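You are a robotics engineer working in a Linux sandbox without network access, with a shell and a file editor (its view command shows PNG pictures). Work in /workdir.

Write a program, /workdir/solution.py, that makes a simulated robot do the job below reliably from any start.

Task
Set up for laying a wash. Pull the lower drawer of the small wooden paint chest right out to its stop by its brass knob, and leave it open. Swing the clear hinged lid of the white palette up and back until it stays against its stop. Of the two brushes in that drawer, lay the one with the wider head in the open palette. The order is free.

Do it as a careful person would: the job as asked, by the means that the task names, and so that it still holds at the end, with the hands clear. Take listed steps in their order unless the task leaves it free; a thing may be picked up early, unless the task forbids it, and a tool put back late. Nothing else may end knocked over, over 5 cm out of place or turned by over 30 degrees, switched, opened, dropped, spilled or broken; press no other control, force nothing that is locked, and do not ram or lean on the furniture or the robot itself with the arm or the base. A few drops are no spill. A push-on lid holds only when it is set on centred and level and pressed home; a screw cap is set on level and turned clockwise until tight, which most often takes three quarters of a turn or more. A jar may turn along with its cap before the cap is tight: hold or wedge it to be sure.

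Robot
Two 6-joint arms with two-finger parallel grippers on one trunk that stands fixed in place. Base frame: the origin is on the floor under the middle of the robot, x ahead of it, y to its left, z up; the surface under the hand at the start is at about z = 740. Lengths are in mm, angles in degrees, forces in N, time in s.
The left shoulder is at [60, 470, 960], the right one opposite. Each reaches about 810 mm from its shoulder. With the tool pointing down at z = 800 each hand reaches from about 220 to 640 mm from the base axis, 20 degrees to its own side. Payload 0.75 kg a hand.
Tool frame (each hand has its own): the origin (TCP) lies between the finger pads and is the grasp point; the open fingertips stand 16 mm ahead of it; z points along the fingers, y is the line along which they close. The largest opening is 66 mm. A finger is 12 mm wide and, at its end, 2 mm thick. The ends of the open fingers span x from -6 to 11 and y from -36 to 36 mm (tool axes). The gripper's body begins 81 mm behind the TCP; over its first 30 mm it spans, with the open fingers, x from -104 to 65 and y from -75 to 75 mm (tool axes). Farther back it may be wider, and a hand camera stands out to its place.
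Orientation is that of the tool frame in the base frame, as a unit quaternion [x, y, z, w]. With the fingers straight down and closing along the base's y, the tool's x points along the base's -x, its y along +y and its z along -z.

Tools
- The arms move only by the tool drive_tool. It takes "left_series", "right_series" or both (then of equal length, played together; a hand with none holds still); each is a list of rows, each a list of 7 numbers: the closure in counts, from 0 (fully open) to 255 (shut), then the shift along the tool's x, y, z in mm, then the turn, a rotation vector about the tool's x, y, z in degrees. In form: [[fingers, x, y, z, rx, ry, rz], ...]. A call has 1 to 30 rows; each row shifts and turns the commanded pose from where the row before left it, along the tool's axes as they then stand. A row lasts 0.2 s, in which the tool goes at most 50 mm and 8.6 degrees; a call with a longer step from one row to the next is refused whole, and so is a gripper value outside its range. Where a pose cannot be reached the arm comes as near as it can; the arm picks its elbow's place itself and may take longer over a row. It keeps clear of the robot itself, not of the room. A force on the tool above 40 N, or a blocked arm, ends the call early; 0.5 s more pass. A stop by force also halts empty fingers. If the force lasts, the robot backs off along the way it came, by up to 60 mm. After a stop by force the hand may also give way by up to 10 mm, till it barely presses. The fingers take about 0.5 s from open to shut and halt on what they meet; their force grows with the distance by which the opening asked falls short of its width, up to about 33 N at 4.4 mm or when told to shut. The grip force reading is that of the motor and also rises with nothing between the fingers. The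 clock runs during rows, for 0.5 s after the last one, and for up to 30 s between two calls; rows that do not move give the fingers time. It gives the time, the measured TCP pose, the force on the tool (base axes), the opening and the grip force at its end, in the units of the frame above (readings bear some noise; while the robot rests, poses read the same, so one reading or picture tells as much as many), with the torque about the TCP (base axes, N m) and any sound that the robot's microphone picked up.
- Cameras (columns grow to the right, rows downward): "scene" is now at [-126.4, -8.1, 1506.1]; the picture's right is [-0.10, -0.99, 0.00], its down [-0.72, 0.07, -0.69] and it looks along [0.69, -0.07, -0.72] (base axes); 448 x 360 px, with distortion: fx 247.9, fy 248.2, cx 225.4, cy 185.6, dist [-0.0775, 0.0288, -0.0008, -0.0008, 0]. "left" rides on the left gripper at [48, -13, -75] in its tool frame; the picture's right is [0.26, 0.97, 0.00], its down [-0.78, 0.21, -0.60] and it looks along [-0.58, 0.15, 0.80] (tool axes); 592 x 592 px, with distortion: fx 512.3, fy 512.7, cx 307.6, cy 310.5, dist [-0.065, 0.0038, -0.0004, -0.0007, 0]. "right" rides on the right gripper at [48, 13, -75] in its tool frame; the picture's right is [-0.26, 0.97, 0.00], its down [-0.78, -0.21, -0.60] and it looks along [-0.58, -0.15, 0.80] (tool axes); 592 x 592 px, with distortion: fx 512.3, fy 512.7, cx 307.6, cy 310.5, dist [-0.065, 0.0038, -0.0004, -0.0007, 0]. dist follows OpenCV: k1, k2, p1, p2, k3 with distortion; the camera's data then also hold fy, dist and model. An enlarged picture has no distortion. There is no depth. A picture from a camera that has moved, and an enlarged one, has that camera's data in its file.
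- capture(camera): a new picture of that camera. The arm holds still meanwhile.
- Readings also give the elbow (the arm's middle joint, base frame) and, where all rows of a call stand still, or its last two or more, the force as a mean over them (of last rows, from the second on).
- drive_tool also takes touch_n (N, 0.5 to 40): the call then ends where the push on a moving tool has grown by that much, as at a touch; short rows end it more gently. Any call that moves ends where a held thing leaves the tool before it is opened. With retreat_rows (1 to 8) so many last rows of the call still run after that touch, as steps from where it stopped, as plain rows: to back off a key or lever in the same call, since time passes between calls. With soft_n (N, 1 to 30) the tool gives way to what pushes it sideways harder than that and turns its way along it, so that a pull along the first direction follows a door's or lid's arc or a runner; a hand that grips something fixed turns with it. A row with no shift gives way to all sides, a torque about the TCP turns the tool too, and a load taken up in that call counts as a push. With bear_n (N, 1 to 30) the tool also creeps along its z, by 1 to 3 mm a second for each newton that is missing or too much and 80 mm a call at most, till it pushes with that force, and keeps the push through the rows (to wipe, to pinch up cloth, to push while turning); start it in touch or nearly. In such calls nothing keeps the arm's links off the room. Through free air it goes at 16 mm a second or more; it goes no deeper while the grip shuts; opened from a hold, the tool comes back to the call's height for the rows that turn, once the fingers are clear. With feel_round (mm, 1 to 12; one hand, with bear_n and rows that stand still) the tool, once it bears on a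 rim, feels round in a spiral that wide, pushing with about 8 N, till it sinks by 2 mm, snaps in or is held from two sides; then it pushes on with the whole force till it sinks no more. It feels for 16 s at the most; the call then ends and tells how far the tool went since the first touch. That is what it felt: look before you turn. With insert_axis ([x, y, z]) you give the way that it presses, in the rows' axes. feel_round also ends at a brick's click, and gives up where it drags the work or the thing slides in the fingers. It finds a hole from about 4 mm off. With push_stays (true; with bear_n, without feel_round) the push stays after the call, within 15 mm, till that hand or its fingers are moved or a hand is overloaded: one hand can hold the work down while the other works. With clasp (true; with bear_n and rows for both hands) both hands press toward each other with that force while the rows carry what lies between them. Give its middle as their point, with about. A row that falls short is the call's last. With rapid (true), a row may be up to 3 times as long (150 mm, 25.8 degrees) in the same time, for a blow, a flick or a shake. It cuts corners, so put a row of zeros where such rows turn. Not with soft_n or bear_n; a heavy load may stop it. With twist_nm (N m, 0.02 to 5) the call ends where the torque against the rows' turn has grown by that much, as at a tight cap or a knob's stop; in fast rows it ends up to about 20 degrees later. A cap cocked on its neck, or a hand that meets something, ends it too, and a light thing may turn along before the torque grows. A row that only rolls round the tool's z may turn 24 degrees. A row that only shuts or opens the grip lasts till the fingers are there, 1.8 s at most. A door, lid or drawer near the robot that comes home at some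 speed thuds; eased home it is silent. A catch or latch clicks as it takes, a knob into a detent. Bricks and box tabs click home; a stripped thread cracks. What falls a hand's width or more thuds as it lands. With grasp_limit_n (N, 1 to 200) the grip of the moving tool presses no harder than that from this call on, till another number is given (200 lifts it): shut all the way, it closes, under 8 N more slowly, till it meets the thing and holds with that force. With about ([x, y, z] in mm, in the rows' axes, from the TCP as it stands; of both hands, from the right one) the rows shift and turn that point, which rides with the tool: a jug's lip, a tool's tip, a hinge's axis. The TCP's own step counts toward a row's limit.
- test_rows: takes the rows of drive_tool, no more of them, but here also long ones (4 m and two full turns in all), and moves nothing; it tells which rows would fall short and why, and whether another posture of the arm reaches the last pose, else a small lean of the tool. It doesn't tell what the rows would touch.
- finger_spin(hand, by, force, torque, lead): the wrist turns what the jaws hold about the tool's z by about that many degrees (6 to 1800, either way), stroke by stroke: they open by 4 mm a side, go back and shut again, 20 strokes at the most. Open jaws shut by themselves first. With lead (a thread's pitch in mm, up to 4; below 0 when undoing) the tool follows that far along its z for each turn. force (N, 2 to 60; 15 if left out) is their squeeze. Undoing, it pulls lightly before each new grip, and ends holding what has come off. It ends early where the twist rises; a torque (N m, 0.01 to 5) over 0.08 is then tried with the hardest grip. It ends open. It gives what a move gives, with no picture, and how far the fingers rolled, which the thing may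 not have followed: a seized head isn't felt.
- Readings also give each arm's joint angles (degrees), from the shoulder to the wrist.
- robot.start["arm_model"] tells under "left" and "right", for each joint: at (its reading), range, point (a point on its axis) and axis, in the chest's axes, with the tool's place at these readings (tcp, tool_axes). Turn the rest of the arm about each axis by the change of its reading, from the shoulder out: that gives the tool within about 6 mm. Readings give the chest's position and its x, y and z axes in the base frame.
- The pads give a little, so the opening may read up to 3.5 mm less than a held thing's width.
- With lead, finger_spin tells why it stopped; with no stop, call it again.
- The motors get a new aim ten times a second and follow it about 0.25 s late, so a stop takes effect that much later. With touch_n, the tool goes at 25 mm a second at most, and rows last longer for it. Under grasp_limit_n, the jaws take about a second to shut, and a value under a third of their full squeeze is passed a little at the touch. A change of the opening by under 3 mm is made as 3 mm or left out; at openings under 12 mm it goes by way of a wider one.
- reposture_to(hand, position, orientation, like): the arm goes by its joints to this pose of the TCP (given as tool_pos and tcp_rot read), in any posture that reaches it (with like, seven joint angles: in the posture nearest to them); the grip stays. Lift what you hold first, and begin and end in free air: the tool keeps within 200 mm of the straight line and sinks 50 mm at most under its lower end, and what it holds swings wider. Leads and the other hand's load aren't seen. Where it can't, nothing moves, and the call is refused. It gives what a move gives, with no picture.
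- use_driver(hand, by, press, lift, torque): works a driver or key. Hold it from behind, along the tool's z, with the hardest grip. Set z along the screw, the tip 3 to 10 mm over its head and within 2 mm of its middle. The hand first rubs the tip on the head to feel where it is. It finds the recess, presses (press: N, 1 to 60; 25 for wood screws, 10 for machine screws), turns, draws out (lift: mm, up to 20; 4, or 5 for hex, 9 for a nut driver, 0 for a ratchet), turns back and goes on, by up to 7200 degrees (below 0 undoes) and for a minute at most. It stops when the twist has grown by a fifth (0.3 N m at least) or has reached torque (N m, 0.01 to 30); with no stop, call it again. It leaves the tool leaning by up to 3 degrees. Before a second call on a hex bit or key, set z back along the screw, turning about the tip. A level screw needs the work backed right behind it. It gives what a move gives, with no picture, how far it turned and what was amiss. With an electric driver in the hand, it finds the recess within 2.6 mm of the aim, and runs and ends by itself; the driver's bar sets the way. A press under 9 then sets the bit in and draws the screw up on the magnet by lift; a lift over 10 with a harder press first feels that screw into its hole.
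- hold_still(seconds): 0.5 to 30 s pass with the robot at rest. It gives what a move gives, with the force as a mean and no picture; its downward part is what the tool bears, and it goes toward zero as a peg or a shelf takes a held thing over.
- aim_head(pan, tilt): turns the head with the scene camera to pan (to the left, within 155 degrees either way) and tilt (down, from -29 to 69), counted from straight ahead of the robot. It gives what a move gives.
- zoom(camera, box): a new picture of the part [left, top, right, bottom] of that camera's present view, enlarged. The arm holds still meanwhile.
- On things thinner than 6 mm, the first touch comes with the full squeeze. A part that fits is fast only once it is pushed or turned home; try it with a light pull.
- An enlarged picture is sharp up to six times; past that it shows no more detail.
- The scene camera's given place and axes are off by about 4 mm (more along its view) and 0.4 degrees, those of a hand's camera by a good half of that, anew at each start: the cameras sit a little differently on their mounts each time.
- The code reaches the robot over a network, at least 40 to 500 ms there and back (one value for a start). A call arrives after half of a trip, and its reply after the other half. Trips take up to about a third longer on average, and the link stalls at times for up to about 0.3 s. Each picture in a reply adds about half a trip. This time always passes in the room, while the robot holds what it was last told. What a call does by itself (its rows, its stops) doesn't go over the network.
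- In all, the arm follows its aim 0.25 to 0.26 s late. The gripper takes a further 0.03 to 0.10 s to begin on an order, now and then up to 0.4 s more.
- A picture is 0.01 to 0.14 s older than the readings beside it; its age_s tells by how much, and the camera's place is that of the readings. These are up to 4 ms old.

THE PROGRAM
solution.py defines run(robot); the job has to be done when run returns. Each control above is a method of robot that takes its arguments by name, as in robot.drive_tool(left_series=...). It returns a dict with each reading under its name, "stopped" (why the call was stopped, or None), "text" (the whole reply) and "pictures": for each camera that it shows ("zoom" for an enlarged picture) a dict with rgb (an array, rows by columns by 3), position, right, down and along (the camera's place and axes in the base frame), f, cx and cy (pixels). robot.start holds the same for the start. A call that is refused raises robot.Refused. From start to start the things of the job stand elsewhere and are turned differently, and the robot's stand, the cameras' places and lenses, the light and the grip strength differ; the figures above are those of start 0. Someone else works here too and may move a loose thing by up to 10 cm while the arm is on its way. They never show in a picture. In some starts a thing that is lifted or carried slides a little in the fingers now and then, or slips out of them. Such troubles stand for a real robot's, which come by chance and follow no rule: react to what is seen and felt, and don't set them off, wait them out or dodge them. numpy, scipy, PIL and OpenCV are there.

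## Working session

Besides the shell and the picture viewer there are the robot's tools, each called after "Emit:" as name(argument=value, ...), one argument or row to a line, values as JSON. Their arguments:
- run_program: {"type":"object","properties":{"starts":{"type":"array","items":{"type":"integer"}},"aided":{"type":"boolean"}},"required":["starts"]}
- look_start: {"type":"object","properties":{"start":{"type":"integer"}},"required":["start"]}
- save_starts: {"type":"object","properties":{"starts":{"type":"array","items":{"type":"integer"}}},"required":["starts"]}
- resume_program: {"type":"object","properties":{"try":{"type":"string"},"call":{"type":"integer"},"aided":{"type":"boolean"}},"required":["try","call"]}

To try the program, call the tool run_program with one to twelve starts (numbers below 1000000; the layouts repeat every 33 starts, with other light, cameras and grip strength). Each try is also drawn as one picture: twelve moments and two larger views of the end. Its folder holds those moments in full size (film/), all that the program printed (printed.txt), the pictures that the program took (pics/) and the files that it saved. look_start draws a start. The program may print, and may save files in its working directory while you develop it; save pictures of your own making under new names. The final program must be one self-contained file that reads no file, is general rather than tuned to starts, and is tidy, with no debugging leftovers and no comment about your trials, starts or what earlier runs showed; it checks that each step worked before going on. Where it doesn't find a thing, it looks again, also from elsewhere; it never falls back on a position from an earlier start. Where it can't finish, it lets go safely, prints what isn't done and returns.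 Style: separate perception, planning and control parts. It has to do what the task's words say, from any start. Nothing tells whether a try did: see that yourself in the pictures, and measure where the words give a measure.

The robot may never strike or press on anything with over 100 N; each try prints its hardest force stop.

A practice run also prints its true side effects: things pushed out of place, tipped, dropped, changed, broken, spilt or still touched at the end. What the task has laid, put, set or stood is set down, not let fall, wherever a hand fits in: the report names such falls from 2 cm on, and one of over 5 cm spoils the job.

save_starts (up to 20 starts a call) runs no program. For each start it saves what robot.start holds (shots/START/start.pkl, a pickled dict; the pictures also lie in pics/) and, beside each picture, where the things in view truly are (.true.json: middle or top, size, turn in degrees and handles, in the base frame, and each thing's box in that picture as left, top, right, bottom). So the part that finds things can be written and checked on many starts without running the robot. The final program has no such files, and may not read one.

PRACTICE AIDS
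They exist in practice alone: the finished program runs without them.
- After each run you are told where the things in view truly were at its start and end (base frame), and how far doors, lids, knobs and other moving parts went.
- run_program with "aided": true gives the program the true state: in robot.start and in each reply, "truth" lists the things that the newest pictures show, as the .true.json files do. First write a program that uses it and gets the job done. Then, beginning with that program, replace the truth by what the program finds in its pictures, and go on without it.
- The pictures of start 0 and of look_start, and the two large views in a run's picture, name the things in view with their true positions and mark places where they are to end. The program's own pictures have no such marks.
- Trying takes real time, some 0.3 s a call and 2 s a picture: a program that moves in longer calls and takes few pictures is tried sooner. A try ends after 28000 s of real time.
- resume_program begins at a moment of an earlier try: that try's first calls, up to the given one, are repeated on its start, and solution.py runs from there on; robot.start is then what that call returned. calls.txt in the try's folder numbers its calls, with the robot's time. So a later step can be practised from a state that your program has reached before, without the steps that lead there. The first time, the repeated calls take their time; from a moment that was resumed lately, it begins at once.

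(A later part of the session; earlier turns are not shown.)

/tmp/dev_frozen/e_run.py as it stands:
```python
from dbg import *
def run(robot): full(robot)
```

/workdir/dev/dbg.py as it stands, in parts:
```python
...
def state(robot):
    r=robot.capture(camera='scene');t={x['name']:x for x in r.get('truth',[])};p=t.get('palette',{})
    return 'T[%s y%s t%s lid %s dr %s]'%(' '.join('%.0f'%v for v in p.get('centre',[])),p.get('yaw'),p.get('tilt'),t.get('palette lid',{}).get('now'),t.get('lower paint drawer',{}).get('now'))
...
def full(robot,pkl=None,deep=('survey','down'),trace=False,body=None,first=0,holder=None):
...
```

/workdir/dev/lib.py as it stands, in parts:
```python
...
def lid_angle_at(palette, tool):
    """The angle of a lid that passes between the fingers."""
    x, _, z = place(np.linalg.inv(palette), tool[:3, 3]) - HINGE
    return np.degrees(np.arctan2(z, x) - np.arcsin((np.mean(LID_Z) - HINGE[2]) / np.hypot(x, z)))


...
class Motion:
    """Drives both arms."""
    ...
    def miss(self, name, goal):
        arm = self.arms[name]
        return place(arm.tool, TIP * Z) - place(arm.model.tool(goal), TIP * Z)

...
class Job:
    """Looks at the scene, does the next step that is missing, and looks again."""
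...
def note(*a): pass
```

View /tmp/m.png

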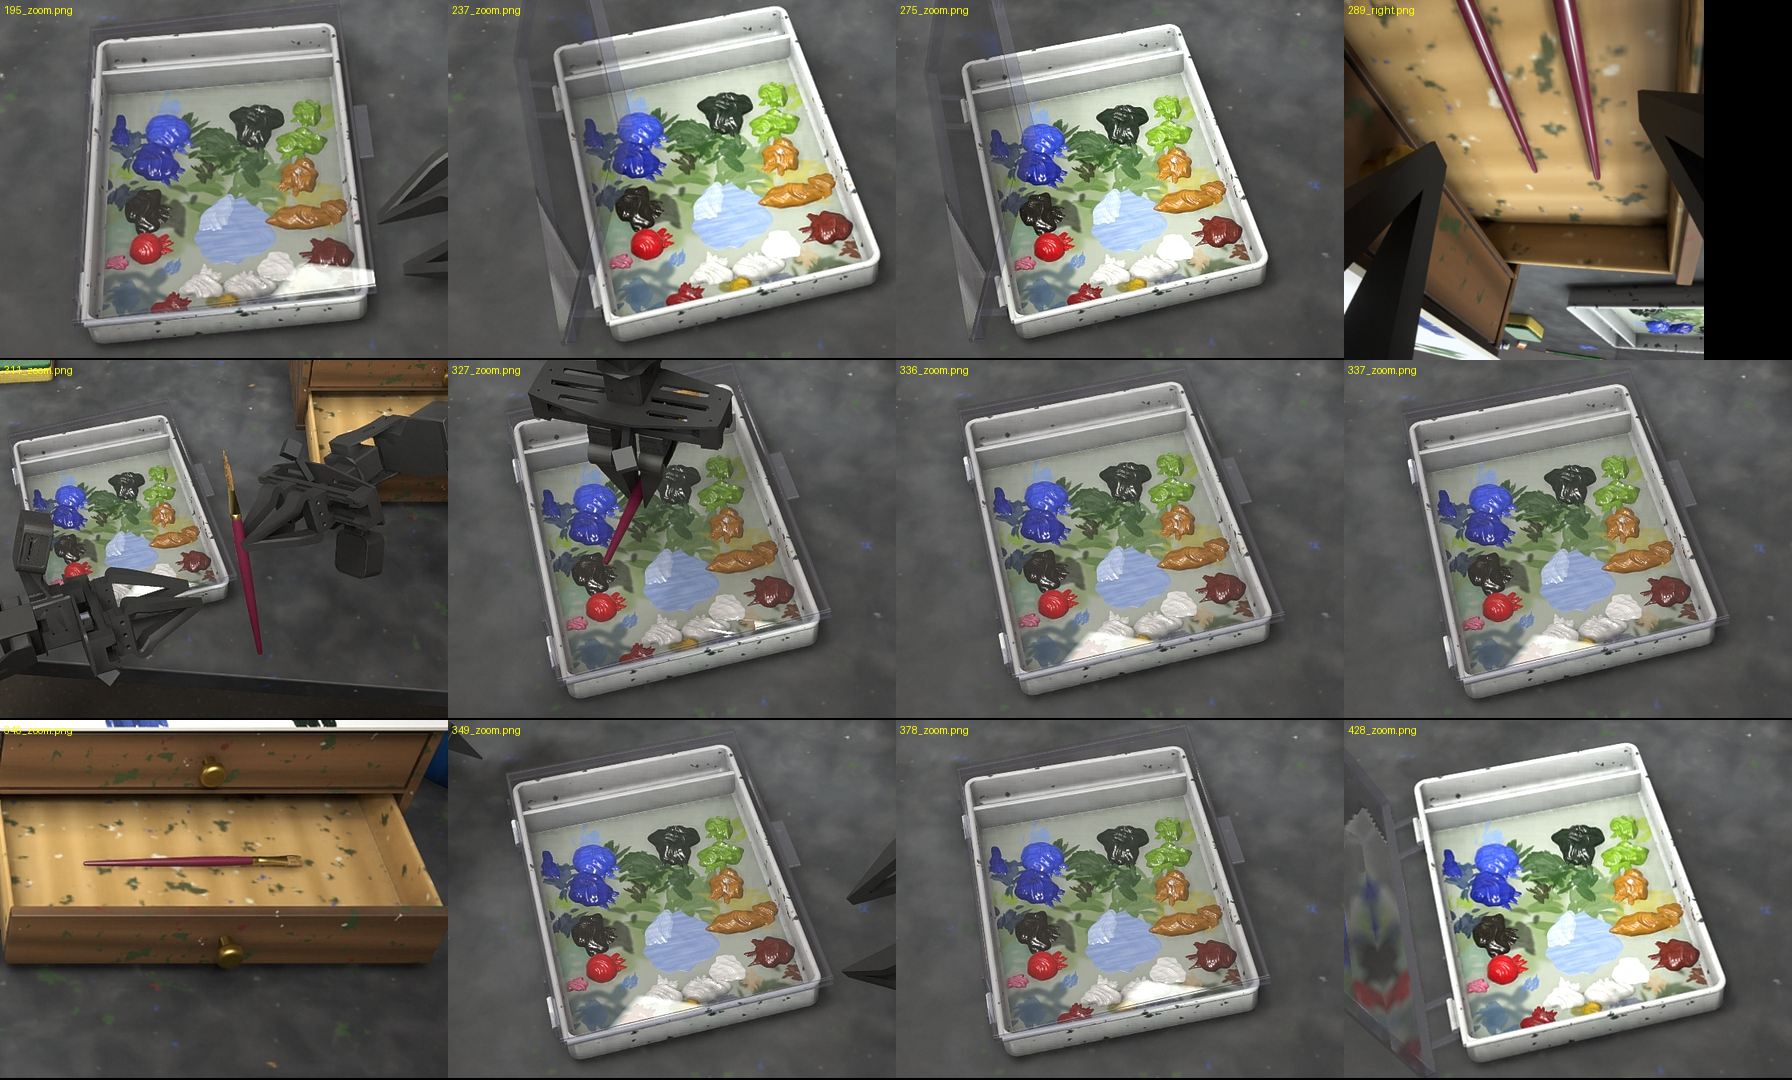

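```bash
cd /workdir; cat dev/e_run.py; cat build.sh; cat nt.sh; ls dev
```

```text
from dbg import *
pt=lib.plan_transit;cnt=[0]
def pt2(*a):
    try: return pt(*a)
    except Trouble: cnt[0]+=1;pickle.dump(a,open('transit%d.pkl'%cnt[0],'wb'));raise
lib.plan_transit=pt2
def run(robot): full(robot)
#!/bin/bash
# lib = all parts (with note() debug calls); final = note() statements stripped; else experiment importing lib
cd /workdir; python3 - "$@" <<'P'
import glob,sys,ast
s='\n\n'.join(open(f).read() for f in sorted(glob.glob('src/[0-9]*.py')))
open('dev/lib.py','w').write(s+"\n\ndef note(*a): pass\n")
if len(sys.argv)>1:
    if sys.argv[1]=='final':
        drop={i for n in ast.walk(ast.parse(s)) if isinstance(n,ast.Expr) and isinstance(n.value,ast.Call) and getattr(n.value.func,'id','')=='note' for i in range(n.lineno,n.end_lineno+1)}
        s=''.join(l for i,l in enumerate(s.splitlines(True),1) if i not in drop and 'self.reply = ' not in l);ast.parse(s)
    else: s="import sys;sys.path.insert(0,'/workdir/dev')\nfrom lib import *\nimport lib\n"+open(sys.argv[1]).read()
    open('solution.py','w').write(s)
P
#!/bin/bash
for r in "$@"; do echo "== $r"; grep -v '^share\|^travel\|^cal\|^stop\|^meet\|^lay\|^hold\|^confirm\|^sight\|^pulling' runs/$r/notes.txt | tail -n +3 | sed 's/^survey \(<[^>]*>\).*#/S\1#/;s/ 756 / /;s/ t0 / /;s/the force on the tool passed its limit/force/' | cut -c1-140 | head -${N:-60}; done
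__pycache__
cam.py
ctl.py
dbg.py
dims.py
e_all.py
e_b.py
e_drag.py
e_fast.py
e_ho.py
e_ho2.py
e_lever.py
e_mu.py
e_nudge.py
e_pad.py
e_pin.py
e_pry.json
e_pry.py
e_res.py
e_run.py
e_run2.py
e_t.py
e_tow.py
e_wedge.py
e_wedge2.py
errm.py
fitfr.py
kin.py
knob.py
layouts.py
lib.py
models.pkl
pairs.pkl
pairs.py
pryb.py
rim.py
rim2.py
t_209.py
t_all.py
t_b2.py
t_b3.py
t_br.py
t_carry.py
t_cmp.py
t_dist.py
t_dr.py
t_e.py
t_eight.py
t_f.py
t_fk.py
t_ho.py
t_job.py
t_mc.py
t_mem.py
t_mv.py
t_nu.py
t_nu2.py
t_off.py
t_per.py
t_pick.py
t_pick2.py
t_plan.py
t_r.py
t_room.py
t_s6.py
t_s6b.py
t_s6c.py
t_s6d.py
t_s6e.py
t_s6f.py
t_s6g.py
t_six.py
t_six2.py
t_sw.py
t_sw2.py
t_tab.py
t_tight.py
t_tilt.py
t_tow.py
t_tr.py
t_tr2.py
t_tr3.py
t_tr4.py
t_trk.py
t_veil2.py
t_veil3.py
t_viv.py
t_x.py
tape.py
twist1.py
```

```bash
cd /workdir && cat src/1_perception.py
```

```text
# ======================================================================================
# Perception: from pictures to poses
# ======================================================================================


class View:
    """One picture with its camera."""

    def __init__(self, picture):
        u, _, vt = np.linalg.svd(np.array([picture[k] for k in ("right", "down", "along")], float).T)
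        self.rgb = np.ascontiguousarray(picture["rgb"], np.uint8)
        self.pose = pose(u @ vt, picture["position"])
        self.focal = np.array([picture["f"], picture.get("fy") or picture["f"]], float)
        self.centre = np.array([picture["cx"], picture["cy"]], float)
        self.size = np.array(self.rgb.shape[1::-1])
        self.dist = np.zeros(5) if picture.get("dist") is None else np.array(picture["dist"], float)

    @property
    def position(self):
        return self.pose[:3, 3]

    def _distort(self, xy):
        k1, k2, p1, p2 = self.dist[:4]
        x, y = xy[..., 0], xy[..., 1]
        r = np.minimum(x * x + y * y, 2.5)
        gain = 1 + k1 * r + k2 * r * r
        return np.stack([x * gain + 2 * p1 * x * y + p2 * (r + 2 * x * x),
                         y * gain + 2 * p2 * x * y + p1 * (r + 2 * y * y)], -1)

    def pixels(self, spots):
        local = (spots - self.position) @ self.pose[:3, :3]
        xy = np.clip(local[..., :2] / np.maximum(local[..., 2:], 1.0), -5, 5)
        return self._distort(xy) * self.focal + self.centre

    def rays(self, pixels):
        seen = (np.asarray(pixels, float) - self.centre) / self.focal
        xy = seen
        for _ in range(6):
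            xy = xy + seen - self._distort(xy)
        return unit(points(xy[..., 0], xy[..., 1], 1.0) @ self.pose[:3, :3].T)

    def colours(self, spots):
        """The colours seen at a two-dimensional array of places; NaN outside the picture."""
        uv = self.pixels(spots).astype(np.float32)
        return cv2.remap(self.rgb.astype(np.float32), uv[..., 0], uv[..., 1], cv2.INTER_LINEAR,
                         borderValue=(np.nan,) * 3)

    def box_around(self, spots):
        """A part of the picture, of the picture's own shape, that holds these places."""
        uv = self.pixels(spots).reshape(-1, 2)
        half = self.size / 2 * np.clip((np.ptp(uv, axis=0) / self.size).max(), 1 / 6, 1)
        middle = np.clip((uv.min(0) + uv.max(0)) / 2, half, self.size - half)
        return [float(v) for v in (*(middle - half), *(middle + half))]


def at_height(origin, rays, z):
    return origin + rays * (z - origin[2]) / rays[..., 2:]


def lightness(rgb):
    return np.log(rgb.min(-1) + 15.0)


def light_rectangles(view, half, z, count=3):
    """The likeliest poses of a light, level rectangle on a darker ground."""
    step, radius = 5.0, 130
    gaze = yaw_of(view.pose) + 90
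    middle = place(flat_pose(0, 0, gaze), 600 * X)
    ticks = np.arange(-radius, radius + 1) * step
    cells = np.rint(half / step).astype(int)
    found = []
    for yaw in gaze + np.arange(-90, 90, 3.0):
        frame = flat_pose(middle[0], middle[1], yaw)
        top = np.log(view.colours(place(frame, points(ticks[:, None], ticks, z))).mean(-1) + 15)
        sides = []
        for axis, sign in itertools.product((0, 1), (1, -1)):
            slope = np.nan_to_num(ndimage.gaussian_filter1d(top, 1.3, axis, order=1))
            edge = ndimage.uniform_filter1d(np.clip(sign * slope, -0.02, 0.08), 2 * cells[1 - axis], 1 - axis)
            sides.append(np.roll(ndimage.maximum_filter1d(edge, 3, axis), sign * cells[axis], axis))
        score = ndimage.gaussian_filter(np.sum(sides, 0), 1.0)
        i, j = np.unravel_index(score.argmax(), score.shape)
        found.append((score[i, j], frame @ flat_pose(ticks[i], ticks[j], 0)))
    best = []
    for _, frame in sorted(found, key=lambda item: -item[0]):
        if all(apart(frame, other)[0] > 40 or apart(frame, other)[1] > 8 for other in best):
            best.append(frame)
    return best[:count]


# ---- the palette ----

RimMarks = namedtuple("RimMarks", "origin rays normals")
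RIM_STRETCHES = 88


def mark_rim(view, palette, search):
    """Sight lines to the bright bead of the tray's rim, near where this pose puts it."""
    across = np.arange(-search - 5, search + 5.1, 0.25)
    spots, normals = [], []
    for normal in (X, -X, Y, -Y):
        along = np.cross(Z, normal)
        out, length = abs(normal[:2]) @ RIM_HALF, abs(along[:2]) @ RIM_HALF
        count = int(length // 10 - 1.5) * 2
        stations = (np.arange(count * 5) - count * 2.5 + 0.5) * 2
        strip = place(palette, RIM_Z * Z + stations[:, None, None] * along + (out + across)[:, None] * normal)
        profiles = np.median(lightness(view.colours(strip)).reshape(count, 5, -1), 1)
        slope = np.nan_to_num(ndimage.gaussian_filter1d(profiles, 2.5, order=1)) * 4
        rise, fall = np.maximum(slope, 0), np.maximum(-slope, 0)
        ridge = np.max([np.sqrt(np.roll(rise, k, 1) * np.roll(fall, -k, 1)) for k in range(7, 12)], 0)
        ridge = ndimage.gaussian_filter1d(ridge, 1.5) * (abs(across) <= search)
        for i in np.flatnonzero(ridge.max(1) > 0.025):
            spots.append(strip[5 * i + 2, ridge[i].argmax()])
            normals.append(normal[:2])
    return RimMarks(view.position, np.reshape(spots, (-1, 3)) - view.position, np.reshape(normals, (-1, 2)))


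def rim_misses(marks, palette):
    origin = place(np.linalg.inv(palette), marks.origin)
    spots = at_height(origin, marks.rays @ palette[:3, :3], RIM_Z)
    return (spots[:, :2] * marks.normals).sum(1) - abs(marks.normals) @ RIM_HALF


def fit_rim(view, guess, searches=(16, 6, 3)):
    """The level pose of the tray near a guess, and the share of its rim that bears it out."""
    def moved(x):
        return shift(x[3] * unit(place(guess, RIM_Z * Z) - view.position)) @ guess @ flat_pose(*x[:3])

    x = np.zeros(4)
    for search in searches:
        marks = mark_rim(view, moved(x), search)
        x = least_squares(lambda x: np.r_[rim_misses(marks, moved(x)), x * [0.002, 0.002, 0.002, 0.05]],
                          x, loss="cauchy", f_scale=search / 8).x
    return guess @ flat_pose(*x[:3]), (abs(rim_misses(marks, moved(x))) < 1.2).sum() / RIM_STRETCHES


def paint_at(view, frame, ys, z):
    """How much the colour varies along some strips across the tray."""
    rgb = np.log(view.colours(place(frame, points(np.arange(-80, 81, 2.0), ys[:, None], z))) + 15)
    return np.nan_to_num((rgb - rgb.mean(-1, keepdims=True)).std(1)).mean()


def face_tab(view, palette):
    """The tray's pose turned so that x points at the tab: the empty brush well then lies toward +y."""
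    well = np.arange(DIVIDER_Y + 5, RIM_HALF[1] - 5, 2.0)
    return min((palette, palette @ flat_pose(0, 0, 180)),
               key=lambda frame: sum(paint_at(view, frame, well, z) for z in (TABLE_Z + 5, RIM_Z)))


def fit_tray(view, guess):
    """As fit_rim, for a rough guess. The divider looks like an end of the rim, but beyond a true end it is dark."""
    def light_beyond(frame):
        x, y = grid(np.arange(-90, 91, 4), TRAY_HALF[1] + np.arange(4, 21, 2))
        strips = [place(frame, points(x, end * y, [[TABLE_Z], [RIM_Z]])) for end in (1, -1)]
        return sum(np.nan_to_num(view.colours(strip), nan=128).mean((1, 2)).min() for strip in strips)

    shifted = fit_rim(view, guess)[0] @ shift(points(0, np.arange(-32, 33, 8), 0))
    palette, share = fit_rim(view, min(shifted, key=light_beyond))
    return face_tab(view, palette), share


def vividness(view, palette):
    """How strong the colour is at each place on the tray's floor; NaN where the picture is overexposed."""
    spots = place(palette, points(np.arange(-80, 81.0), np.arange(-125, 100.0)[:, None], TRAY_FLOOR + 2))
    rgb = np.nan_to_num(view.colours(spots))
    burnt = cv2.GaussianBlur(np.float32(rgb.max(-1) > 245), (0, 0), 3) > 0.1
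    return np.where(burnt, np.nan, np.log(cv2.GaussianBlur(rgb, (0, 0), 3) + 15).std(-1))


def is_unveiled(now, veiled):
    """Whether most of the paints are more vivid than they were under the shut lid."""
    shown = np.isfinite(now + veiled)
    paints = shown & (veiled > np.percentile(veiled[shown], 60))
    note("clear", 100 * np.median(now[paints] / veiled[paints]))
    return np.median(now[paints] / veiled[paints]) > 1.08


def paint_features(view, palette):
    spots = points(np.arange(-160, 160, 0.7)[:, None], np.arange(-210, 210, 0.7), TABLE_Z + 6)
    grey = np.nan_to_num(view.colours(place(palette, spots))).mean(-1).astype(np.uint8)
    keys, codes = cv2.SIFT_create(contrastThreshold=0.015).detectAndCompute(grey, None)
    return np.array([spots[round(k.pt[1]), round(k.pt[0])] for k in keys]), codes


def match_paint(reference, view, palette):
    """Places on the tray's floor (palette frame) and the hand camera's sight lines to them, or None."""
    spots, codes = paint_features(view, palette)
    if len(spots) < 20:
        return None
    pairs = {a.trainIdx: a.queryIdx for a, b in cv2.BFMatcher().knnMatch(reference[1], codes, 2)
             if a.distance < 0.8 * b.distance}
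    if len(pairs) < 20:
        return None
    known, seen = reference[0][list(pairs.values())], spots[list(pairs)]
    agree = cv2.findHomography(known[:, :2], seen[:, :2], cv2.RANSAC, 4.0)[1].ravel() > 0
    if agree.sum() < 20:
        return None
    return known[agree], place(palette, seen[agree]) - view.position


def track_paint(reference, view, palette):
    """The tray's pose from the paints on its floor, or None where too few of them show."""
    match = match_paint(reference, view, palette)
    if match is None:
        return None
    known, seen = (spots[:, 0] + 1j * spots[:, 1] for spots in (match[0], view.position + match[1]))
    turn = np.vdot(known - known.mean(), seen - seen.mean())
    middle = seen.mean() - known.mean() * turn / abs(turn)
    return flat_pose(middle.real, middle.imag, np.angle(turn, deg=True))


def is_tipped(reference, view, palette):
    """Whether the paints on its floor show the tray to be tipped up about its rear edge."""
    def misses(x):
        frame = palette @ flat_pose(*x[:3]) @ turned_about(points(-TRAY_HALF[0], 0, TABLE_Z), spin(Y, -x[3]))
        return np.cross(unit(match[1]), place(frame, match[0]) - view.position).ravel()

    match = match_paint(reference, view, palette)
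    tilt = least_squares(misses, np.zeros(4), loss="soft_l1", f_scale=0.3).x[3] if match else 0.0
    note("tilt" if tilt > 0.3 or not match else "confirm level", tilt)
    return tilt > 1.5


# ---- the arms' own errors ----

def fit_arm(name, looks, reference, palette):
    """An arm's true kinematics, from (joints, view) pairs in which its camera sees the tray.
    Also gives the share of the rim marks that the result explains."""
    spread = np.array([1.5, 0.5, 0.5, 3, 3, 3, 5, 5, 1, 1.5, 1.5, 1.5, 0.2, 0.2, 0.2])
    joints = np.array([q for q, _ in looks])
    read = ArmModel(name).tool(joints)

    def as_seen(errors):
        model = ArmModel(name, errors)
        return read @ np.linalg.inv(model.tool(joints) @ model.mount) @ palette

    def solve(misses, errors, scale):
        def cost(errors):
            m = np.concatenate(misses(as_seen(errors))) / scale
            return np.r_[0.5 * np.sign(m) * np.sqrt(np.log1p(m * m)), errors / spread]
        return least_squares(cost, errors, x_scale=spread, max_nfev=40).x

    def paint_misses(frames):
        return [(at_height(place(np.linalg.inv(f), view.position), m[1] @ f[:3, :3], TABLE_Z + 6) - m[0]).ravel()
                for f, (_, view), m in zip(frames, looks, matches) if m]

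    matches = [match_paint(reference, view, palette) for _, view in looks]
    if sum(m is not None for m in matches) < 3:
        return ArmModel(name), 0.0
    errors = solve(paint_misses, np.zeros(15), 15.0)
    for search in (6, 3):
        marks = [mark_rim(view, f, search) for (_, view), f in zip(looks, as_seen(errors))]
        errors = solve(lambda frames: list(map(rim_misses, marks, frames)), errors, search / 6)
    misses = np.concatenate(list(map(rim_misses, marks, as_seen(errors))))
    return ArmModel(name, errors), (abs(misses) < 0.8).mean()


# ---- the chest ----

def brassiness(rgb):
    red, green, blue = np.moveaxis(rgb + 4.0, -1, 0)
    return (green - blue) / (green + blue), (red - green) / (red + green)


def brass_blobs(rgb):
    yellow, red = brassiness(cv2.GaussianBlur(np.nan_to_num(rgb), (0, 0), 1.0))
    return ndimage.gaussian_filter(yellow - red, 5.0) - ndimage.gaussian_filter(yellow - red, 12.0)


def fit_chest(view, guess):
    """The chest's pose from the two knobs, one above the other, and the level seams of its front; or None."""
    ys, zs = np.arange(-170, 170.1, 1.0), np.arange(TABLE_Z - 10, BOARD_Z - 20, 1.0)

    def front(frame, depth):
        return np.nan_to_num(view.colours(place(frame, points(depth, ys, zs[:, None]))))

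    def seams(frame):
        return (np.diff(np.log(front(frame, CHEST_FRONT) + 15).mean(1), axis=0) ** 2).sum()

    chest = guess
    for _ in range(2):
        blobs = brass_blobs(front(chest, 0.0))
        gap = int(UPPER_KNOB_Z - KNOB_Z)
        pairs = np.minimum(blobs[:-gap], blobs[gap:])
        i, j = np.unravel_index(pairs.argmax(), pairs.shape)
        if pairs[i, j] < 0.03:
            return None
        knob = at_height(view.position, place(chest, [0, ys[j], zs[i]]) - view.position, KNOB_Z)
        chest = max(flat_pose(knob[0], knob[1], yaw_of(chest) + np.arange(-6, 6.1, 0.25)), key=seams)
    return chest


def measure_travel(view, chest):
    """How far the lower knob, brass with wood on either side, stands out from its shut place; or None."""
    travels, ys = np.arange(-30, DRAWER_TRAVEL + 35), np.arange(-36, 37.0)
    rgb = np.nan_to_num(view.colours(place(chest, points(-travels[:, None], ys, KNOB_Z))))
    yellow, red = (ndimage.gaussian_filter(shade, 4.0) for shade in brassiness(cv2.GaussianBlur(rgb, (0, 0), 1.0)))
    brass = yellow - red
    in_wood = np.minimum(red[:, :-48], red[:, 48:]) > min(red.min() + 0.045, 0.06)
    knob = (brass[:, 24:-24] - np.maximum(brass[:, :-48], brass[:, 48:])) * in_wood
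    note("travel", knob.max(), np.sort(knob.max(1))[-45])
    return travels[knob.max(1).argmax()] if knob.max() > 0.1 else None


def find_knob(view, expected):
    """The middle of the brass knob that a hand camera sees near an expected place, or None."""
    yellow, _ = brassiness(cv2.GaussianBlur(view.rgb.astype(np.float32), (0, 0), 1.2))
    across = unit(np.cross(Z, expected - view.position))
    knobs = []
    for level in np.arange(0.2, 0.4, 0.02):
        mask = cv2.morphologyEx((yellow > level).astype(np.uint8), cv2.MORPH_OPEN, np.ones((5, 5)))
        for contour in cv2.findContours(mask, cv2.RETR_EXTERNAL, cv2.CHAIN_APPROX_NONE)[0]:
            hull = cv2.convexHull(contour)
            m = cv2.moments(hull)
            if m["m00"] > max(900, 0.7 * np.pi * cv2.minEnclosingCircle(hull)[1] ** 2):
                sight = view.rays(np.array([m["m10"], m["m01"]]) / m["m00"])
                knobs.append(view.position + sight * KNOB_SIZE / np.ptp(view.rays(hull[:, 0]) @ across))
    knobs = [knob for knob in knobs if norm(knob - expected) < 18]
    return np.median(knobs, 0) if knobs else None


def track_chest(before, after, chest):
    """The chest's pose in a later view, from how far the board on its top has slid."""
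    margin = 60
    xs, ys = (np.arange(-half - margin - 8, half + margin + 8) for half in BOARD_HALF)
    spots = place(chest, points(BOARD_MIDDLE + xs[:, None], ys[ys > -2 * margin], BOARD_Z))
    old, new = (np.nan_to_num(view.colours(spots)) for view in (before, after))
    y, x = cv2.minMaxLoc(cv2.matchTemplate(new, old[margin:-margin, margin:-margin], cv2.TM_CCOEFF_NORMED))[3]
    return chest @ flat_pose(x - margin, y - margin, 0)


# ---- the brushes ----

Brush = namedtuple("Brush", "frame width")


def maroon_at(view, frame, xs, ys):
    yellow, red = brassiness(view.colours(place(frame, points(xs[:, None], ys, 0))))
    return red - yellow


def ferrule(view, frame):
    """How much brass there is beyond the handle's end at +x, and how wide it is where the bristles begin."""
    xs, ys = HANDLE_HALF + np.arange(6.0, 31), np.arange(-24, 25.0)
    yellow = np.nan_to_num(brassiness(view.colours(place(frame, points(xs[:, None], ys, 0))))[0])
    brass = ndimage.gaussian_filter(yellow, 1.0) - max(np.median(yellow[:, :6]), np.median(yellow[:, -6:]))
    level = brass[:, abs(ys) < 4].mean()
    return level, np.percentile((brass > abs(level) / 2).sum(1), 85)


def fit_brush(view, line):
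    """The brush whose handle lies along this frame's x. The handle is thickest near the brass ferrule."""
    xs = np.arange(-140, 141.0)
    seen = maroon_at(view, line, xs, np.arange(-10, 10.1, 0.5))
    maroon, in_picture = np.nan_to_num(seen), ~np.isnan(seen).any(1)
    thickness = (maroon > np.percentile(maroon.max(1), 90) * 0.4).sum(1) + 0.01

    def likeness(x, end):
        shape = np.interp(end * (xs - x), *HANDLE_SHAPE, left=0, right=0) * in_picture + 0.01
        brass, _ = ferrule(view, line @ flat_pose(x, 0, 90 - 90 * end))
        return unit(shape) @ unit(thickness) + 0.3 * np.clip(brass, 0, 0.08)

    x, end = max(itertools.product(np.arange(-50, 51, 2), (1, -1)), key=lambda option: likeness(*option))
    frame = line @ flat_pose(x, 0, 90 - 90 * end)
    return Brush(frame, ferrule(view, frame)[1])


def sight_handle(view, brush, station):
    """How far to the side of its expected place a hand camera sees this station of the handle; or None."""
    xs, ys = np.arange(-HANDLE_HALF, BRUSH_END), np.arange(-22, 22.1, 0.5)
    maroon = ndimage.gaussian_filter(np.nan_to_num(maroon_at(view, brush, xs, ys)), (2, 5))
    ridge = maroon[:, 20:-20] - np.maximum(maroon[:, :-40], maroon[:, 40:])
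    here, beyond = (ridge[abs(xs - x) < 15].mean(0) for x in (station, HANDLE_HALF + 35))
    note("sight", here.max(), beyond[here.argmax()])
    return ys[20:-20][here.argmax()] if here.max() > max(0.12, 2 * beyond[here.argmax()]) else None


def is_wide(brush):
    return 0.57 < brush.width / WIDE_HEAD < 1.35


def is_new(frame, brushes):
    """Whether a handle here is another than those of these brushes."""
    return all((abs(place(np.linalg.inv(brush.frame), frame[:3, 3]))[:2] > [120, 12]).any() for brush in brushes)


def find_brushes(view, plane, radius):
    """The brushes in a frame's x-y plane, known by their maroon handles; the widest head comes first."""
    step = 2.0
    ticks = np.arange(-radius, radius + 1, step)
    found = []
    for yaw in np.arange(0, 180, 2.0):
        frame = plane @ flat_pose(0, 0, yaw)
        seen = maroon_at(view, frame, ticks, ticks)
        maroon = cv2.GaussianBlur(np.nan_to_num(seen), (0, 0), 1.2)
        ridge = maroon - np.maximum(np.roll(maroon, 5, 1), np.roll(maroon, -5, 1))
        evidence = np.where(np.isnan(seen), 0.25, np.tanh(np.maximum(ridge, 0) / 0.15))
        score = ndimage.uniform_filter(evidence, (int(2 * HANDLE_HALF / step) + 1, 3))
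        for i, j in np.argwhere((score > 0.55) & (score == ndimage.maximum_filter(score, (61, 9)))):
            found.append((score[i, j], frame @ flat_pose(ticks[i], ticks[j], 0)))
    brushes = []
    for _, line in sorted(found, key=lambda item: -item[0]):
        if is_new(line, brushes):
            brushes.append(fit_brush(view, line))
    return sorted(brushes, key=lambda brush: -brush.width)


def sight_grip(view, tool, grip):
    """A hand's pose on the brush that it holds, which may have slid and turned between the pads; or None."""
    held = tool @ np.linalg.inv(grip)
    along, normal = held[:3, 0], tool[:3, 1]
    plane = pose(np.column_stack([along, np.cross(normal, along), normal]), held[:3, 3])
    for brush in find_brushes(view, plane, 140):
        pinch = place(np.linalg.inv(brush.frame) @ tool, (TIP - HANDLE_RADIUS) * Z)
        if abs(pinch[0]) < HANDLE_HALF and abs(pinch[1]) < 15 and brush.frame[:3, 0] @ along > -0.2:
            return np.linalg.inv(brush.frame @ np.linalg.inv(plane) @ held) @ tool
    return None
```

```bash
cd /workdir && sed -n 1,205p src/0_geometry.py
```

```text
"""Set up for laying a wash: open the palette and the lower drawer, lay the wide brush in the palette.

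The parts are geometry, perception, planning, control and the job itself.
Lengths are in mm, angles in degrees, forces in N; poses are 4 x 4 matrices in the base frame.
"""
import contextlib
import itertools
from collections import namedtuple

import cv2
import numpy as np
from scipy import ndimage
from scipy.optimize import least_squares
from scipy.spatial.transform import Rotation

# ======================================================================================
# Geometry: the shapes of the things and of the arms
# ======================================================================================

TABLE_Z = 740.0

# Palette frame: origin under the tray's middle, x toward the lid's tab, z as in the base frame.
TRAY_HALF = np.array([107.0, 156.0])
TRAY_FLOOR = 744.0
TRAY_TOP = 773.0
TRAY_WALL = 4.0
RIM_HALF = np.array([105.5, 154.3])
RIM_Z = 771.0
DIVIDER_Y = 122.0
LID_HALF = np.array([112.0, 161.0])
LID_Z = (775.0, 787.0)
TAB_X = 127.0
TAB_WIDTH = 60.0
HINGE = np.array([-113.0, 0.0, 753.0])
LID_STOP = 109.0

# Chest frame: origin under the lower knob of the shut chest, x into the chest.
KNOB_Z = 781.0
UPPER_KNOB_Z = 847.0
KNOB_SIZE = 21.2
CHEST_FRONT = 19.0
BOARD_HALF = np.array([122.5, 192.5])
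BOARD_MIDDLE = 128.0
BOARD_Z = 892.0
DRAWER_TRAVEL = 155.0
DRAWER_FLOOR = 756.0

# Brush frame: origin in the middle of the handle, x toward the head.
HANDLE_HALF = 74.0
HANDLE_RADIUS = 6.0
HANDLE_SHAPE = ((-HANDLE_HALF, 30.0, HANDLE_HALF), (4.5, 11.0, 8.5))
BRUSH_END = 136.0
WIDE_HEAD = 30.0

SIDES = {"left": 1.0, "right": -1.0}
FULL_OPENING = 66.0
TIP = 16.0
JOINT_LOW = np.array([-175.0, -104, 2, -175, -105, -175])
JOINT_HIGH = np.array([175.0, 70, 178, 175, 126, 175])
X, Y, Z = np.eye(3)


class Trouble(Exception):
    """A step did not work."""


def norm(v):
    return np.linalg.norm(v, axis=-1)


def unit(v):
    return v / norm(v)[..., None]


def wrap(angle):
    return (angle + 180.0) % 360.0 - 180.0


def azimuth(v):
    return np.degrees(np.arctan2(v[..., 1], v[..., 0]))


def points(x, y, z):
    return np.stack(np.broadcast_arrays(x, y, z), -1).astype(float)


def grid(*values):
    """Every combination of the values, one array for each argument."""
    return np.array(list(itertools.product(*values)), float).T


def spin(axis, angle):
    a = np.radians(np.asarray(angle, float))[..., None, None]
    k = np.cross(np.eye(3), axis)
    return np.eye(3) + np.sin(a) * k + (1 - np.cos(a)) * (k @ k)


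def pose(rot=np.eye(3), pos=np.zeros(3)):
    pos = np.asarray(pos, float)
    out = np.zeros(np.broadcast_shapes(rot.shape[:-2], pos.shape[:-1]) + (4, 4))
    out[..., :3, :3], out[..., :3, 3], out[..., 3, 3] = rot, pos, 1.0
    return out


def shift(by):
    return pose(pos=by)


def flat_pose(x, y, yaw):
    return pose(spin(Z, yaw), points(x, y, 0.0))


def yaw_of(frame):
    return azimuth(frame[..., :3, 0])


def turned_about(point, rot):
    return shift(point) @ pose(rot) @ shift(-point)


def small_turn(degrees):
    return Rotation.from_rotvec(np.radians(degrees)).as_matrix()


def turn_between(a, b):
    """The rotation vector that takes pose a to pose b, in a's axes."""
    return np.degrees(Rotation.from_matrix(a[:3, :3].T @ b[:3, :3]).as_rotvec())


def place(frame, local):
    """Points given in a frame, in the base frame."""
    return (frame[..., :3, :3] @ np.asarray(local, float)[..., None])[..., 0] + frame[..., :3, 3]


def apart(a, b):
    """How far two poses of a thing differ: distance, and difference in heading."""
    return norm(a[..., :2, 3] - b[..., :2, 3]), abs(wrap(yaw_of(a) - yaw_of(b)))


def mismatch(a, b):
    """About how far the corners of a thing the size of the palette differ between two poses."""
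    distance, turn = apart(a, b)
    return distance + 3 * turn


def blend(a, b, count):
    turn = turn_between(a, b)
    return np.array([pose(a[:3, :3] @ small_turn(turn * t), a[:3, 3] + (b - a)[:3, 3] * t)
                     for t in np.linspace(0, 1, count)])


def tool_rot(heading, dip, roll=0.0):
    """Fingers pointing along a heading and dipped below level; without roll the jaws close level."""
    return spin(Z, heading) @ spin(Y, dip) @ spin(X, roll) @ spin(Y, 90.0)


class ArmModel:
    """Kinematics of one arm. Its errors are six joint offsets, a shift of the shoulder,
    and a shift and a turn of the hand camera on its mount."""

    UPPER = np.array([59.55, 0.0, 300.0])
    FORE = 300.0
    HAND = 199.8

    def __init__(self, name, errors=np.zeros(15)):
        side = SIDES[name]
        self.name = name
        self.offsets = errors[:6]
        self.signs = np.array([-side, 1, 1, -side, 1, -side])
        self.shoulder = np.array([60.0, 470.0 * side, 960.0]) + errors[6:9]
        self.lens = np.array([48.0, -13.0 * side, -75.0])
        self.gaze = np.array([-0.58, 0.15 * side, 0.80])
        self.mount = shift(errors[9:12]) @ turned_about(self.lens, small_turn(errors[12:]))

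    def links(self, joints):
        """Tool pose, elbow and wrist at these joint readings."""
        a = np.moveaxis((joints + self.offsets) * self.signs, -1, 0)
        rot = spin(Z, a[0]) @ spin(Y, a[1])
        elbow = self.shoulder + rot @ self.UPPER
        rot = rot @ spin(Y, a[2] - 90)
        wrist = elbow + rot[..., 0] * self.FORE
        rot = rot @ spin(X, a[3]) @ spin(Y, a[4]) @ spin(X, a[5])
        return pose(rot @ spin(Y, 90), wrist + rot[..., 0] * self.HAND), elbow, wrist

    def tool(self, joints):
        return self.links(joints)[0]

    def solve(self, tool, bend):
        """Joint readings for tool poses, with the wrist bent one way (1) or the other (-1); NaN out of reach."""
        wrist = tool[..., :3, 3] - self.HAND * tool[..., :3, 2] - self.shoulder
        upper, out, span = norm(self.UPPER), norm(wrist[..., :2]), norm(wrist)
        span = np.where((span < upper + self.FORE - 3) & (span > 150), span, np.nan)
        rise = np.arctan2(wrist[..., 2], out) + np.arccos((upper**2 + span**2 - self.FORE**2) / (2 * upper * span))
        fall = np.degrees(np.arctan2(upper * np.sin(rise) - wrist[..., 2], out - upper * np.cos(rise)))
        lean = np.degrees(np.arctan2(self.UPPER[2], self.UPPER[0]) - rise)
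        m = spin(Y, -fall) @ spin(Z, -azimuth(wrist)) @ tool[..., :3, :3] @ spin(Y, -90)
        hand = np.degrees([np.arctan2(bend * m[..., 1, 0], -bend * m[..., 2, 0]),
                           bend * np.arccos(np.clip(m[..., 0, 0], -1, 1)),
                           np.arctan2(bend * m[..., 0, 1], bend * m[..., 0, 2])])
        return np.stack([azimuth(wrist), lean, fall - lean + 90, *hand], -1) * self.signs - self.offsets

    def levers(self, joints):
        """How far the fingertips go for a degree of each joint (6 x 3)."""
        tips = place(self.tool(joints + 0.01 * np.eye(7, 6)), TIP * Z)
        return (tips[:6] - tips[6]) / 0.01
```

```bash
cd /workdir && cat dev/dbg.py; ./build.sh dev/e_run.py
```

```text
from lib import *
np.set_printoptions(suppress=True,precision=1,linewidth=200)
def truth(robot,cam='scene'): return {t['name']:t for t in robot.capture(camera=cam)['truth']}
def pal(robot,cam='scene'):
    t=truth(robot,cam);p=t.get('palette',{});return '%s y%s t%s lid %s'%([int(v) for v in p.get('centre',[])],p.get('yaw'),p.get('tilt'),t.get('palette lid',{}).get('now'))
def setup(robot):
    j=Job(robot);j.park();j.eyes.turn(5,52);j.palette=j.find_palette();j.chest=j.find_chest()
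    print('cal',[round(j.calibrate(n),2) for n in SIDES]);j.palette=j.find_palette()
    return j
import pickle
def save(j,name='state'): pickle.dump((j.models,j.palette,j.chest,j.lid_angle,j.travel,getattr(j,'home',None)),open(name+'.pkl','wb'))
def restore(robot,f):
    if 'scene' not in robot.start.get('pictures',{}): robot.start['pictures']=robot.capture(camera='scene')['pictures']
    if 'left_tool_pos' not in robot.start: robot.start.update({k:v for k,v in robot.hold_still(seconds=.5).items() if k!='pictures'})
    j=Job(robot);ms,j.palette,j.chest,j.lid_angle,j.travel,j.home=pickle.load(open('/workdir/'+f,'rb'))
    for n in ms: j.arms[n].model=ms[n]
    return j
import lib
def fmt(a):
    if isinstance(a,Move): return '%s%.0f'%(a.name[0],a.score)
    if isinstance(a,np.ndarray) and a.shape==(4,4): return '<%.0f %.0f y%.1f>'%(*a[:2,3],yaw_of(a))
    if isinstance(a,(list,tuple,np.ndarray)) and np.ndim(a if isinstance(a,np.ndarray) else [0])>0: return '['+' '.join(map(fmt,a))+']'
    if isinstance(a,(float,np.floating,np.ndarray)): return '%.2f'%a if abs(a)<1 else '%.1f'%a
    return str(a)
def state(robot):
    r=robot.capture(camera='scene');t={x['name']:x for x in r.get('truth',[])};p=t.get('palette',{})
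    return 'T[%s y%s t%s lid %s dr %s]'%(' '.join('%.0f'%v for v in p.get('centre',[])),p.get('yaw'),p.get('tilt'),t.get('palette lid',{}).get('now'),t.get('lower paint drawer',{}).get('now'))
def notes(robot,deep=(),out=None):
    def note(tag,*a):
        if tag=='miss' and max(a[:-1])<a[-1]+8: return
        print(tag,*map(fmt,a),state(robot) if tag in deep else '',flush=True,file=out)
    lib.note=note;return note
import traceback
def full(robot,pkl=None,deep=('survey','down'),trace=False,body=None,first=0,holder=None):
    out=open('notes.txt','w');jobs=[];cnt=[first]
    if pkl:
        if 'scene' not in robot.start.get('pictures',{}): robot.start['pictures']=robot.capture(camera='scene')['pictures']
        if 'left_tool_pos' not in robot.start: robot.start.update({k:v for k,v in robot.hold_still(seconds=.5).items() if k!='pictures'})
    init=Job.__init__
    def i2(self,r):
        init(self,r);jobs.append(self)
        if pkl:
            d,ms=pickle.load(open('/workdir/runs/'+pkl,'rb'));vars(self).update(d)
            for n in ms:
                if ms[n].offsets.any(): self.arms[n].model=ms[n]
            if holder: self.holder=self.arms[holder];self.holder.opening=0
    Job.__init__=i2
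    class R:
        def __getattr__(s,k):
            v=getattr(robot,k)
            if k in('start','Refused'): return v
            cnt[0]+=1;return v
    n0=notes(R(),(*deep,'f') if 'truth' in robot.start else (),out)
    def note(tag,*a):
        if tag=='TROUBLE': a=(str(a[0])[:70],'<'+' '.join(f.name for f in traceback.extract_tb(a[0].__traceback__)[1:])+'>')
        n0(tag,*a,*(['#%d'%cnt[0]] if tag in('survey','TROUBLE') else []))
        if tag=='survey':
            j=jobs[0];pickle.dump(({k:v for k,v in vars(j).items() if k not in('motion','arms','eyes','holder')},j.models),open('job%d.pkl'%cnt[0],'wb'))
    lib.note=note
    if trace:
        f0=Motion.follow
        def f1(m,paths,pace,push=None):
            try: f0(m,paths,pace,push)
            finally: note('f',*[x for n,p in paths.items() for x in (n[0],np.round(m.miss(n,np.atleast_2d(p)[-1])).astype(int).tolist(),'q',np.round(m.arms[n].joints).astype(int).tolist(),'F',np.round(m.reply[n+'_contact_force']).astype(int).tolist())],[f.name+str(f.lineno) for f in traceback.extract_stack() if f.filename.endswith('lib.py') and f.name not in('run','arrive')][-2:])
        Motion.follow=f1
    if body: body(Job(R()),note)
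    else: lib.run(R())
```

```bash
cd /workdir && cat > dev/e_sw.py <<'E'
from dbg import *
def run(robot):
    sw=Job.swing;f0=Motion.follow
    def s2(j):
        def f1(m,paths,pace,push=None):
            try: f0(m,paths,pace,push)
            finally: lib.note('F',*[x for n,p in paths.items() for x in (n[0],np.round(m.miss(n,np.atleast_2d(p)[-1])).astype(int).tolist(),'ang',lid_angle_at(j.palette,m.arms[n].tool),'F',np.round(m.reply[n+'_contact_force']).astype(int).tolist())],[f.name+str(f.lineno) for f in traceback.extract_stack() if f.filename.endswith('lib.py') and f.name not in('run','arrive')][-1:],state(robot))
        Motion.follow=f1
        try: sw(j)
        finally: Motion.follow=f0
    Job.swing=s2
    Job.pull=lambda j:sys.exit()
    try: full(robot)
    except SystemExit: pass
E
./build.sh dev/e_sw.py
```

```text
(no output)
```

Emit:
run_program(
  starts=[275],
  aided=true,
)

```text
start 275: the program ran to its end; ended at 313 s after 112 calls; force stops 0; side effects: lower drawer was not taken as far as it goes; picture: runs/098_start275/film.png
truly, at the start (base frame, mm): lower paint drawer middle [834.0, -241.0, 769.0], slid to 0.0 (shut 0.0, open 155.0); palette lid middle [508.0, 198.0, 784.0], turned to -0.0 degrees (shut 0.0, open 109.0); palette middle [508.0, 201.0, 756.0], turned -87.0 degrees
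truly, at the end (base frame, mm): lower paint drawer middle [834.0, -241.0, 769.0], slid to 0.0 (shut 0.0, open 155.0); palette lid middle [585.0, 228.0, 784.0], turned to -0.0 degrees (shut 0.0, open 109.0); palette middle [584.0, 231.0, 756.0], turned -82.0 degrees
truly, parts that move: lower paint drawer slides from 0 (shut) to 155 (open) mm: 0 at the start, 0 to 0 on the way, 0 at the end; palette lid turns from 0 (shut) to 109 (open) degrees: -0 at the start, -0 to -0 on the way, -0 at the end; upper paint drawer slides from 0 (shut) to 155 (open) mm: 0 at the start, 0 to 0 on the way, 0 at the end
Trouble: the palette does not lie as it did
Trouble: the hands cannot get at the palette's corners
Not done: the lid is not open; the drawer is not at its stop; the wide brush is not in the palette; the palette is not back in its place
```

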